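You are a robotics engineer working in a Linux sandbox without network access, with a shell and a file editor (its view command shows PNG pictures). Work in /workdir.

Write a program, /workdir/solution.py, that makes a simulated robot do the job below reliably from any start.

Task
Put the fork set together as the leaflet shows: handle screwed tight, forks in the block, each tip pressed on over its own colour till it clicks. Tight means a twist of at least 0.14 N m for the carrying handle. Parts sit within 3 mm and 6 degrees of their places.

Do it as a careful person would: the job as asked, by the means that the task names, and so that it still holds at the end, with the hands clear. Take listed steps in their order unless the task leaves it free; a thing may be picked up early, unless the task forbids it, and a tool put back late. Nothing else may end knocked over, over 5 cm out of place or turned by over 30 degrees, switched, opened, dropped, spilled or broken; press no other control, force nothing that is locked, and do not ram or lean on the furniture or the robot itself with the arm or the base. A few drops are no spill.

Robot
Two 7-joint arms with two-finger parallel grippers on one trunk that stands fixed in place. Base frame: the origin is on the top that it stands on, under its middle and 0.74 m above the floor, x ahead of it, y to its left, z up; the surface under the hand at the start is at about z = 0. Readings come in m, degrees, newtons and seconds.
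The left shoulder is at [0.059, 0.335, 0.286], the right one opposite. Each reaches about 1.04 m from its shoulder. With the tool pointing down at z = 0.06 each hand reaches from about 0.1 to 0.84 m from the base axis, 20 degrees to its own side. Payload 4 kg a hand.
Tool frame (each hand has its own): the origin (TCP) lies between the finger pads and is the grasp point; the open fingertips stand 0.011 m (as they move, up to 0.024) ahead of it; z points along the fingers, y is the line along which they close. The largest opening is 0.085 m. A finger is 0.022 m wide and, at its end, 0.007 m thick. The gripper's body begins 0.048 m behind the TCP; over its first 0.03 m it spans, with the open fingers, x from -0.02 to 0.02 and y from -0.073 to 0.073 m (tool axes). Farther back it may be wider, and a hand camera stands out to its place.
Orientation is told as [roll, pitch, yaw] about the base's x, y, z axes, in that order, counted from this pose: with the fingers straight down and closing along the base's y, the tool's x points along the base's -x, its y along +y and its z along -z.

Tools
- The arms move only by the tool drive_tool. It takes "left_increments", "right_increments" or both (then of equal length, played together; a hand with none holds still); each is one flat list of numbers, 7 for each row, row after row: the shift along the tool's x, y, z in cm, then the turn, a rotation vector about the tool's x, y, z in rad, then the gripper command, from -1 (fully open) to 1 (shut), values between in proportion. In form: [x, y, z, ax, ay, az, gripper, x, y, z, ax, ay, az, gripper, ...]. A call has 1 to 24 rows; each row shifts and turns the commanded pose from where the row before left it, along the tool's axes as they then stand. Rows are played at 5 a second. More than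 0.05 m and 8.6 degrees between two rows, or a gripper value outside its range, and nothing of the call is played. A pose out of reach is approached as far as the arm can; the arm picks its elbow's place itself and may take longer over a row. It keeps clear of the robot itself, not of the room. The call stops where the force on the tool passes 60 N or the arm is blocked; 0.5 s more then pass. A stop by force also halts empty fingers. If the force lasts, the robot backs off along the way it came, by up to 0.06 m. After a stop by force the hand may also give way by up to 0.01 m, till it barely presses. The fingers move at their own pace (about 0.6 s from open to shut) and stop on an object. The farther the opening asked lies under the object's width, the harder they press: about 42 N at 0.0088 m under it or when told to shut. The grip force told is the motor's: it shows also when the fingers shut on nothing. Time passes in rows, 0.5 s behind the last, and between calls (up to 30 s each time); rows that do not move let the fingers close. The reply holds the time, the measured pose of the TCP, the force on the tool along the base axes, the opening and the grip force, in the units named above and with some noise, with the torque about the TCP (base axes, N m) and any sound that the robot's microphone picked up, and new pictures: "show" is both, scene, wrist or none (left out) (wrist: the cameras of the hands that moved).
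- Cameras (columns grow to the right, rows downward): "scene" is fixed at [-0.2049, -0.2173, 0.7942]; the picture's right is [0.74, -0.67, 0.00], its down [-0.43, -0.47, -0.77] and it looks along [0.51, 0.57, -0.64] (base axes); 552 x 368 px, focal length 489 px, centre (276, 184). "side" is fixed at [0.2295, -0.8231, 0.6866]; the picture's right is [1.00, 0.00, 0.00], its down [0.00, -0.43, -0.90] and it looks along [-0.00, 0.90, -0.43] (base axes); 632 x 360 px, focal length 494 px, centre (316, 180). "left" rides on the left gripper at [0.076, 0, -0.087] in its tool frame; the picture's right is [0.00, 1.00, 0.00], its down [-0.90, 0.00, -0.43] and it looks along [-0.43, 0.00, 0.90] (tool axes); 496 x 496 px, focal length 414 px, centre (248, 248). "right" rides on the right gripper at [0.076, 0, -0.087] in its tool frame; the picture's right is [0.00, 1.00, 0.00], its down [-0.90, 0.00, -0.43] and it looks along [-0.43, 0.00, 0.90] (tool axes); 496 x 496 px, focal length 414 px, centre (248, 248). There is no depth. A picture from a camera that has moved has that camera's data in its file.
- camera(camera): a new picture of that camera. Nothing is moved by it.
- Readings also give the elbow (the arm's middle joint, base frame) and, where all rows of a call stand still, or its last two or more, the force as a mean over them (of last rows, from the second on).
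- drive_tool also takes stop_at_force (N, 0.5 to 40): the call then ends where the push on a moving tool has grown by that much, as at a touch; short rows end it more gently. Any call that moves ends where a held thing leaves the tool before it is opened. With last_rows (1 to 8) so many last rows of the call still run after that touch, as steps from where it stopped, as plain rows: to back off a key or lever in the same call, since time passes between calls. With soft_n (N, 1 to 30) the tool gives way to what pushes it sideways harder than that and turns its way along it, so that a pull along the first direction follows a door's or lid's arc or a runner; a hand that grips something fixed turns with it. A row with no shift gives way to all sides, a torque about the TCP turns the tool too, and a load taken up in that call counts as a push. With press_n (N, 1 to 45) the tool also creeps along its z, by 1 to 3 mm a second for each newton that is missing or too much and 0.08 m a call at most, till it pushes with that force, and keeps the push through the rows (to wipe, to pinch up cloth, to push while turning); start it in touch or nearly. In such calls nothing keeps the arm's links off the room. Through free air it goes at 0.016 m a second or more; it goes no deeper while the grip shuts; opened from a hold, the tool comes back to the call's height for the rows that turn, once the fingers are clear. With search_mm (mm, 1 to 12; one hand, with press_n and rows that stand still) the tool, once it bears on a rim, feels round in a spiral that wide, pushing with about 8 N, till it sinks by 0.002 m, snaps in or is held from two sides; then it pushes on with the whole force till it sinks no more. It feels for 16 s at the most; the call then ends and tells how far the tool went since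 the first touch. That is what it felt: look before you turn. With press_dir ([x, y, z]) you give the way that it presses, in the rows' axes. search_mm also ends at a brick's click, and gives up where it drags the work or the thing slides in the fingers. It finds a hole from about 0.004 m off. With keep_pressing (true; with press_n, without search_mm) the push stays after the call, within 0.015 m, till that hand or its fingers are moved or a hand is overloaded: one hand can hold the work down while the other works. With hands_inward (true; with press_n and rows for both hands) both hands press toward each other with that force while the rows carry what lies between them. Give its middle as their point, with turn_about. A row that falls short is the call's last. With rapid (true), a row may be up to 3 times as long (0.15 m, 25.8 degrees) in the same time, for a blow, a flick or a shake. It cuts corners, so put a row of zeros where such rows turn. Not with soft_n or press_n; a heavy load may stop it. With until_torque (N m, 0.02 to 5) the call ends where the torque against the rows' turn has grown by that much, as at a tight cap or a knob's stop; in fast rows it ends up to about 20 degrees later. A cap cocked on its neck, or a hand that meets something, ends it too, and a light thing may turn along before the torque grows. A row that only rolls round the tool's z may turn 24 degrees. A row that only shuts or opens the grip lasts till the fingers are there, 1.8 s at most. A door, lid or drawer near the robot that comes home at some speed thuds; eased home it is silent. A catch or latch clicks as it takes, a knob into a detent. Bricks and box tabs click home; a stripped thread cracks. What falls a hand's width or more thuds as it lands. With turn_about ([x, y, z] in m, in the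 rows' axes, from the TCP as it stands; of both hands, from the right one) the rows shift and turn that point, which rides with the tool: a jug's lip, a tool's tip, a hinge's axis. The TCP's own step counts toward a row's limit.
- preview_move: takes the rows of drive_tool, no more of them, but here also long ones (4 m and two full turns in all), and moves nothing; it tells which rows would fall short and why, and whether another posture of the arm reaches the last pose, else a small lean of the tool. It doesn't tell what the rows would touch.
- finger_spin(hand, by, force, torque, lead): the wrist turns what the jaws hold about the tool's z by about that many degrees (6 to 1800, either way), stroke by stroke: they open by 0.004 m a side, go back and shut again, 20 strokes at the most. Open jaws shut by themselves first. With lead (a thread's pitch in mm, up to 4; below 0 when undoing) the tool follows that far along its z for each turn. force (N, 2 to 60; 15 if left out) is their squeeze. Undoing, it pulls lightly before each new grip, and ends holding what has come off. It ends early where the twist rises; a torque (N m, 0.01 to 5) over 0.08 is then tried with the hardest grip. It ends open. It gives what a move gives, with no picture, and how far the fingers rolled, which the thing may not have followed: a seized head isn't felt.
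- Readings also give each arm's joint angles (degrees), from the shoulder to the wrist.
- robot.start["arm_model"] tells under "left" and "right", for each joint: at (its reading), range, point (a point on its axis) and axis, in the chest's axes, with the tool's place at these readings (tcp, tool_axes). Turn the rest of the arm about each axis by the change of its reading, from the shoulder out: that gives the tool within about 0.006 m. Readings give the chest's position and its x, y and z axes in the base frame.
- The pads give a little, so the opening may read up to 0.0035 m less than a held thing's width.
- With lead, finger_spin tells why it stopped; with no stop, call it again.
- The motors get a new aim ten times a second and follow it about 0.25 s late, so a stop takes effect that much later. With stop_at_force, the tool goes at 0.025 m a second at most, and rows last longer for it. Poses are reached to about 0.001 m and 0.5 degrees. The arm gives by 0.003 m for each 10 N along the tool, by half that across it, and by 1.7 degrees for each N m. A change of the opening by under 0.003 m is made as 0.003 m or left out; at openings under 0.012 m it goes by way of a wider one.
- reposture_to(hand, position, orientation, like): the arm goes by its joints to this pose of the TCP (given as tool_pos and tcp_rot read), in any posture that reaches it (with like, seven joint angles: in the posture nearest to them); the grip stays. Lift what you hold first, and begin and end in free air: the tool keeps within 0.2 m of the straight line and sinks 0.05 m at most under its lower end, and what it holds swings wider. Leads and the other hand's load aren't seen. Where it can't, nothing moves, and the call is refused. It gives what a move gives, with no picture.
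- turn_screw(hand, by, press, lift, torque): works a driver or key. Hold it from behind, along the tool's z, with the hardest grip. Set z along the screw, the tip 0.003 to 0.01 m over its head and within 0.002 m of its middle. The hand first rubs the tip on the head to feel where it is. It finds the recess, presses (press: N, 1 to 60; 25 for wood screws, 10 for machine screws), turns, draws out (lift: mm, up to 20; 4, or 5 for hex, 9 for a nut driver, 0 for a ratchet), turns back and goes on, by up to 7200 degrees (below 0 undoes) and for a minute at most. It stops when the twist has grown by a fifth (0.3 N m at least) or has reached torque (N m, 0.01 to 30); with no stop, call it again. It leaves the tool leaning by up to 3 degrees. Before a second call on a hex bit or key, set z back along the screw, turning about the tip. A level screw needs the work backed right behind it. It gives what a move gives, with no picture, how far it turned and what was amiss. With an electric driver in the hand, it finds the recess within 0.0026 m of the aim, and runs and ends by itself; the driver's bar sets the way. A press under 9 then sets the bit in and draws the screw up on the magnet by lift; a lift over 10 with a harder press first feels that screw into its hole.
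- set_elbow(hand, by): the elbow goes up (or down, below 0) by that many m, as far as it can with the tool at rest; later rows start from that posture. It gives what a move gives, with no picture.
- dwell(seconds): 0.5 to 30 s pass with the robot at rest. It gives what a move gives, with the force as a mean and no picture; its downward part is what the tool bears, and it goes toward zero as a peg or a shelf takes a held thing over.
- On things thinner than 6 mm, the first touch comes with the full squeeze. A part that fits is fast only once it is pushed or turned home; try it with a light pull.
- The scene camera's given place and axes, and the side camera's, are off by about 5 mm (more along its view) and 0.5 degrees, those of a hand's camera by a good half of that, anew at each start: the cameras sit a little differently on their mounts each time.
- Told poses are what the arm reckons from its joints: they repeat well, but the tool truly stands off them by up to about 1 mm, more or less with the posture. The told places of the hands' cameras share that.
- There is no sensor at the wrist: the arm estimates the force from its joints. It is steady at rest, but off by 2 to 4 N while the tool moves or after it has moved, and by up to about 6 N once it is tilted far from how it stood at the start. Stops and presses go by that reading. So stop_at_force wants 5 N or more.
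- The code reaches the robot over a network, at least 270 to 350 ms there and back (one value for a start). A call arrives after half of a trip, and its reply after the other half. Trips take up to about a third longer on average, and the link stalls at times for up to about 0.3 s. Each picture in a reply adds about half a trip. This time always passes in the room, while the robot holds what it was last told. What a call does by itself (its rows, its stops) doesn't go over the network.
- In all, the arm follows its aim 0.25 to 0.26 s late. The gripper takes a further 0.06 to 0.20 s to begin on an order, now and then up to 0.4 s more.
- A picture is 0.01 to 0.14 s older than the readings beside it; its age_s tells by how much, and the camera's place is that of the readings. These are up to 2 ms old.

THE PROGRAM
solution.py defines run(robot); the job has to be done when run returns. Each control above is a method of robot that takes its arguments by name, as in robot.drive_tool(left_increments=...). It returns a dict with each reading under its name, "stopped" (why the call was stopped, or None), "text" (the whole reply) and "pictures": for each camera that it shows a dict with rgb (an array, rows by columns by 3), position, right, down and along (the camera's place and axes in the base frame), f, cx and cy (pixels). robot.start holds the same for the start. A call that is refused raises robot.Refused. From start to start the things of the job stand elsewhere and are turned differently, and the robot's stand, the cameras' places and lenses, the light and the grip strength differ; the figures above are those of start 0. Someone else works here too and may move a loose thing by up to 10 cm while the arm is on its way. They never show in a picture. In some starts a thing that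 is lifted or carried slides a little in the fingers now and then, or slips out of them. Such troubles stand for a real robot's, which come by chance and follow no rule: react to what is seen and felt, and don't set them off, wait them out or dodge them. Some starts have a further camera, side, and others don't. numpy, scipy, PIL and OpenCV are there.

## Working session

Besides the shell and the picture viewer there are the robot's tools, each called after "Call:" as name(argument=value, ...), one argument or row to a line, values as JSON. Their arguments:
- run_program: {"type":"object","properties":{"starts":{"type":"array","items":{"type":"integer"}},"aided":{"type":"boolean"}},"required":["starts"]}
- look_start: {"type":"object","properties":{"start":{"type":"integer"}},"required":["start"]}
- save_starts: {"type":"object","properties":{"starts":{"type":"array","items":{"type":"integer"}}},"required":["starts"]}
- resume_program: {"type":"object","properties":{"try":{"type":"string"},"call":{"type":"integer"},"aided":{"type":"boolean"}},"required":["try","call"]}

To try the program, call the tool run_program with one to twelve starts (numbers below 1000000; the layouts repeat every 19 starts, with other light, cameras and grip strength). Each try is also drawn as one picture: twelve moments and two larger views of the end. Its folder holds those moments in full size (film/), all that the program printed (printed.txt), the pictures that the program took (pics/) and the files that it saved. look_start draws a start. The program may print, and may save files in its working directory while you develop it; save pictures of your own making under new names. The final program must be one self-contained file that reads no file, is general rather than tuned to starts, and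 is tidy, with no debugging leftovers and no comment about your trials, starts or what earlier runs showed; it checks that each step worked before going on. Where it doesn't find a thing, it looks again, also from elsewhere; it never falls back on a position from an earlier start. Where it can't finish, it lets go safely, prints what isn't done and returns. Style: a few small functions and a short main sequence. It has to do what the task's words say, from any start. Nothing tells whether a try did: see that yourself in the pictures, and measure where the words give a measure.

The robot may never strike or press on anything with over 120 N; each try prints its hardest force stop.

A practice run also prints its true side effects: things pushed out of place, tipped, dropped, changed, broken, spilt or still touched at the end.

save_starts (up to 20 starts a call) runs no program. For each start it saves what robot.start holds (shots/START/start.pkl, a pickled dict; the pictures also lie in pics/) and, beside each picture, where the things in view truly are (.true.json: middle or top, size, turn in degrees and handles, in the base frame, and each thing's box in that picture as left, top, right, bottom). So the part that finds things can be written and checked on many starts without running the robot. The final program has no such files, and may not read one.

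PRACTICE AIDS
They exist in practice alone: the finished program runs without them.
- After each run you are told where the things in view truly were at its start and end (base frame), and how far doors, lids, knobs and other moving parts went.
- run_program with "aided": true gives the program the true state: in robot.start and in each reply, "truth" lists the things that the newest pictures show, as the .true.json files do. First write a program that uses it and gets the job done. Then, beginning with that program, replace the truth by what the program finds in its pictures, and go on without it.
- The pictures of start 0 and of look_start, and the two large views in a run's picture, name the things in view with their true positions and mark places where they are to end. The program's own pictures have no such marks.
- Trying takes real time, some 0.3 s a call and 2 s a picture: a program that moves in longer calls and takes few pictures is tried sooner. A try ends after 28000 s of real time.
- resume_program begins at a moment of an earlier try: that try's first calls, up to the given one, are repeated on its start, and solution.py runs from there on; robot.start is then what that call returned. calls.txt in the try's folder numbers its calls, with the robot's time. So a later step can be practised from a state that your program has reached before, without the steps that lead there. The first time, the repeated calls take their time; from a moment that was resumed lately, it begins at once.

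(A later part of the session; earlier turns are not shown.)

Call:
resume_program(
  try="028_start3008",
  call=346,
)

```text
start 3008: the program ran to its end; ended at 1014 s after 1 calls; force stops 0; side effects: none; picture: runs/029_start3008/film.png
truly, at the start (base frame, m): dipping fork middle [0.315, 0.372, 0.03], turned -106.0 degrees; dipping fork middle [0.304, 0.333, 0.03], turned -106.0 degrees; dipping fork middle [0.293, 0.294, 0.03], turned -106.0 degrees; dipping fork middle [0.281, 0.254, 0.03], turned -106.0 degrees; dipping fork middle [0.27, 0.215, 0.03], turned -106.0 degrees; dipping fork middle [0.259, 0.175, 0.03], turned -106.0 degrees; carrying handle middle [0.171, -0.017, 0.016], turned 21.0 degrees; red fork tip middle [0.509, -0.303, 0.009], turned 70.0 degrees; yellow fork tip middle [0.515, -0.084, 0.009], turned 10.0 degrees; green fork tip middle [0.279, -0.053, 0.009], turned -102.0 degrees; blue fork tip middle [0.27, -0.15, 0.009], turned 155.0 degrees; white fork tip middle [0.288, -0.226, 0.009], turned 148.0 degrees; purple fork tip middle [0.321, -0.034, 0.009], turned -122.0 degrees; notched rest middle [0.306, 0.269, 0.016], turned -106.0 degrees; fork block middle [0.4, -0.065, 0.081], turned -90.0 degrees; leaflet middle [0.635, 0.22, 0.133], turned -90.0 degrees
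truly, at the end (base frame, m): dipping fork middle [0.406, -0.196, 0.133], turned -113.0 degrees; dipping fork middle [0.406, -0.158, 0.133], turned -102.0 degrees; dipping fork middle [0.406, -0.12, 0.133], turned -76.0 degrees; dipping fork middle [0.406, 0.066, 0.133], turned -96.0 degrees; dipping fork middle [0.406, 0.028, 0.133], turned -96.0 degrees; dipping fork middle [0.406, -0.01, 0.133], turned -110.0 degrees; carrying handle middle [0.406, -0.065, 0.205], turned -175.0 degrees; red fork tip middle [0.406, 0.066, 0.244], turned 120.0 degrees; yellow fork tip middle [0.406, 0.028, 0.244], turned 30.0 degrees; green fork tip middle [0.406, -0.01, 0.244], turned -111.0 degrees; blue fork tip middle [0.406, -0.12, 0.244], turned 174.0 degrees; white fork tip middle [0.406, -0.158, 0.244], turned 157.0 degrees; purple fork tip middle [0.406, -0.196, 0.244], turned -159.0 degrees; notched rest middle [0.305, 0.268, 0.016], turned -106.0 degrees; leaflet middle [0.635, 0.22, 0.133], turned -90.0 degrees
None
```

```bash
cd /workdir; cp keep/sol_028.py solution.py; cmp solution.py runs/028_start3008/solution.py && echo "solution.py restored, identical to the file tried in run 028"
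```

```text
solution.py restored, identical to the file tried in run 028
```

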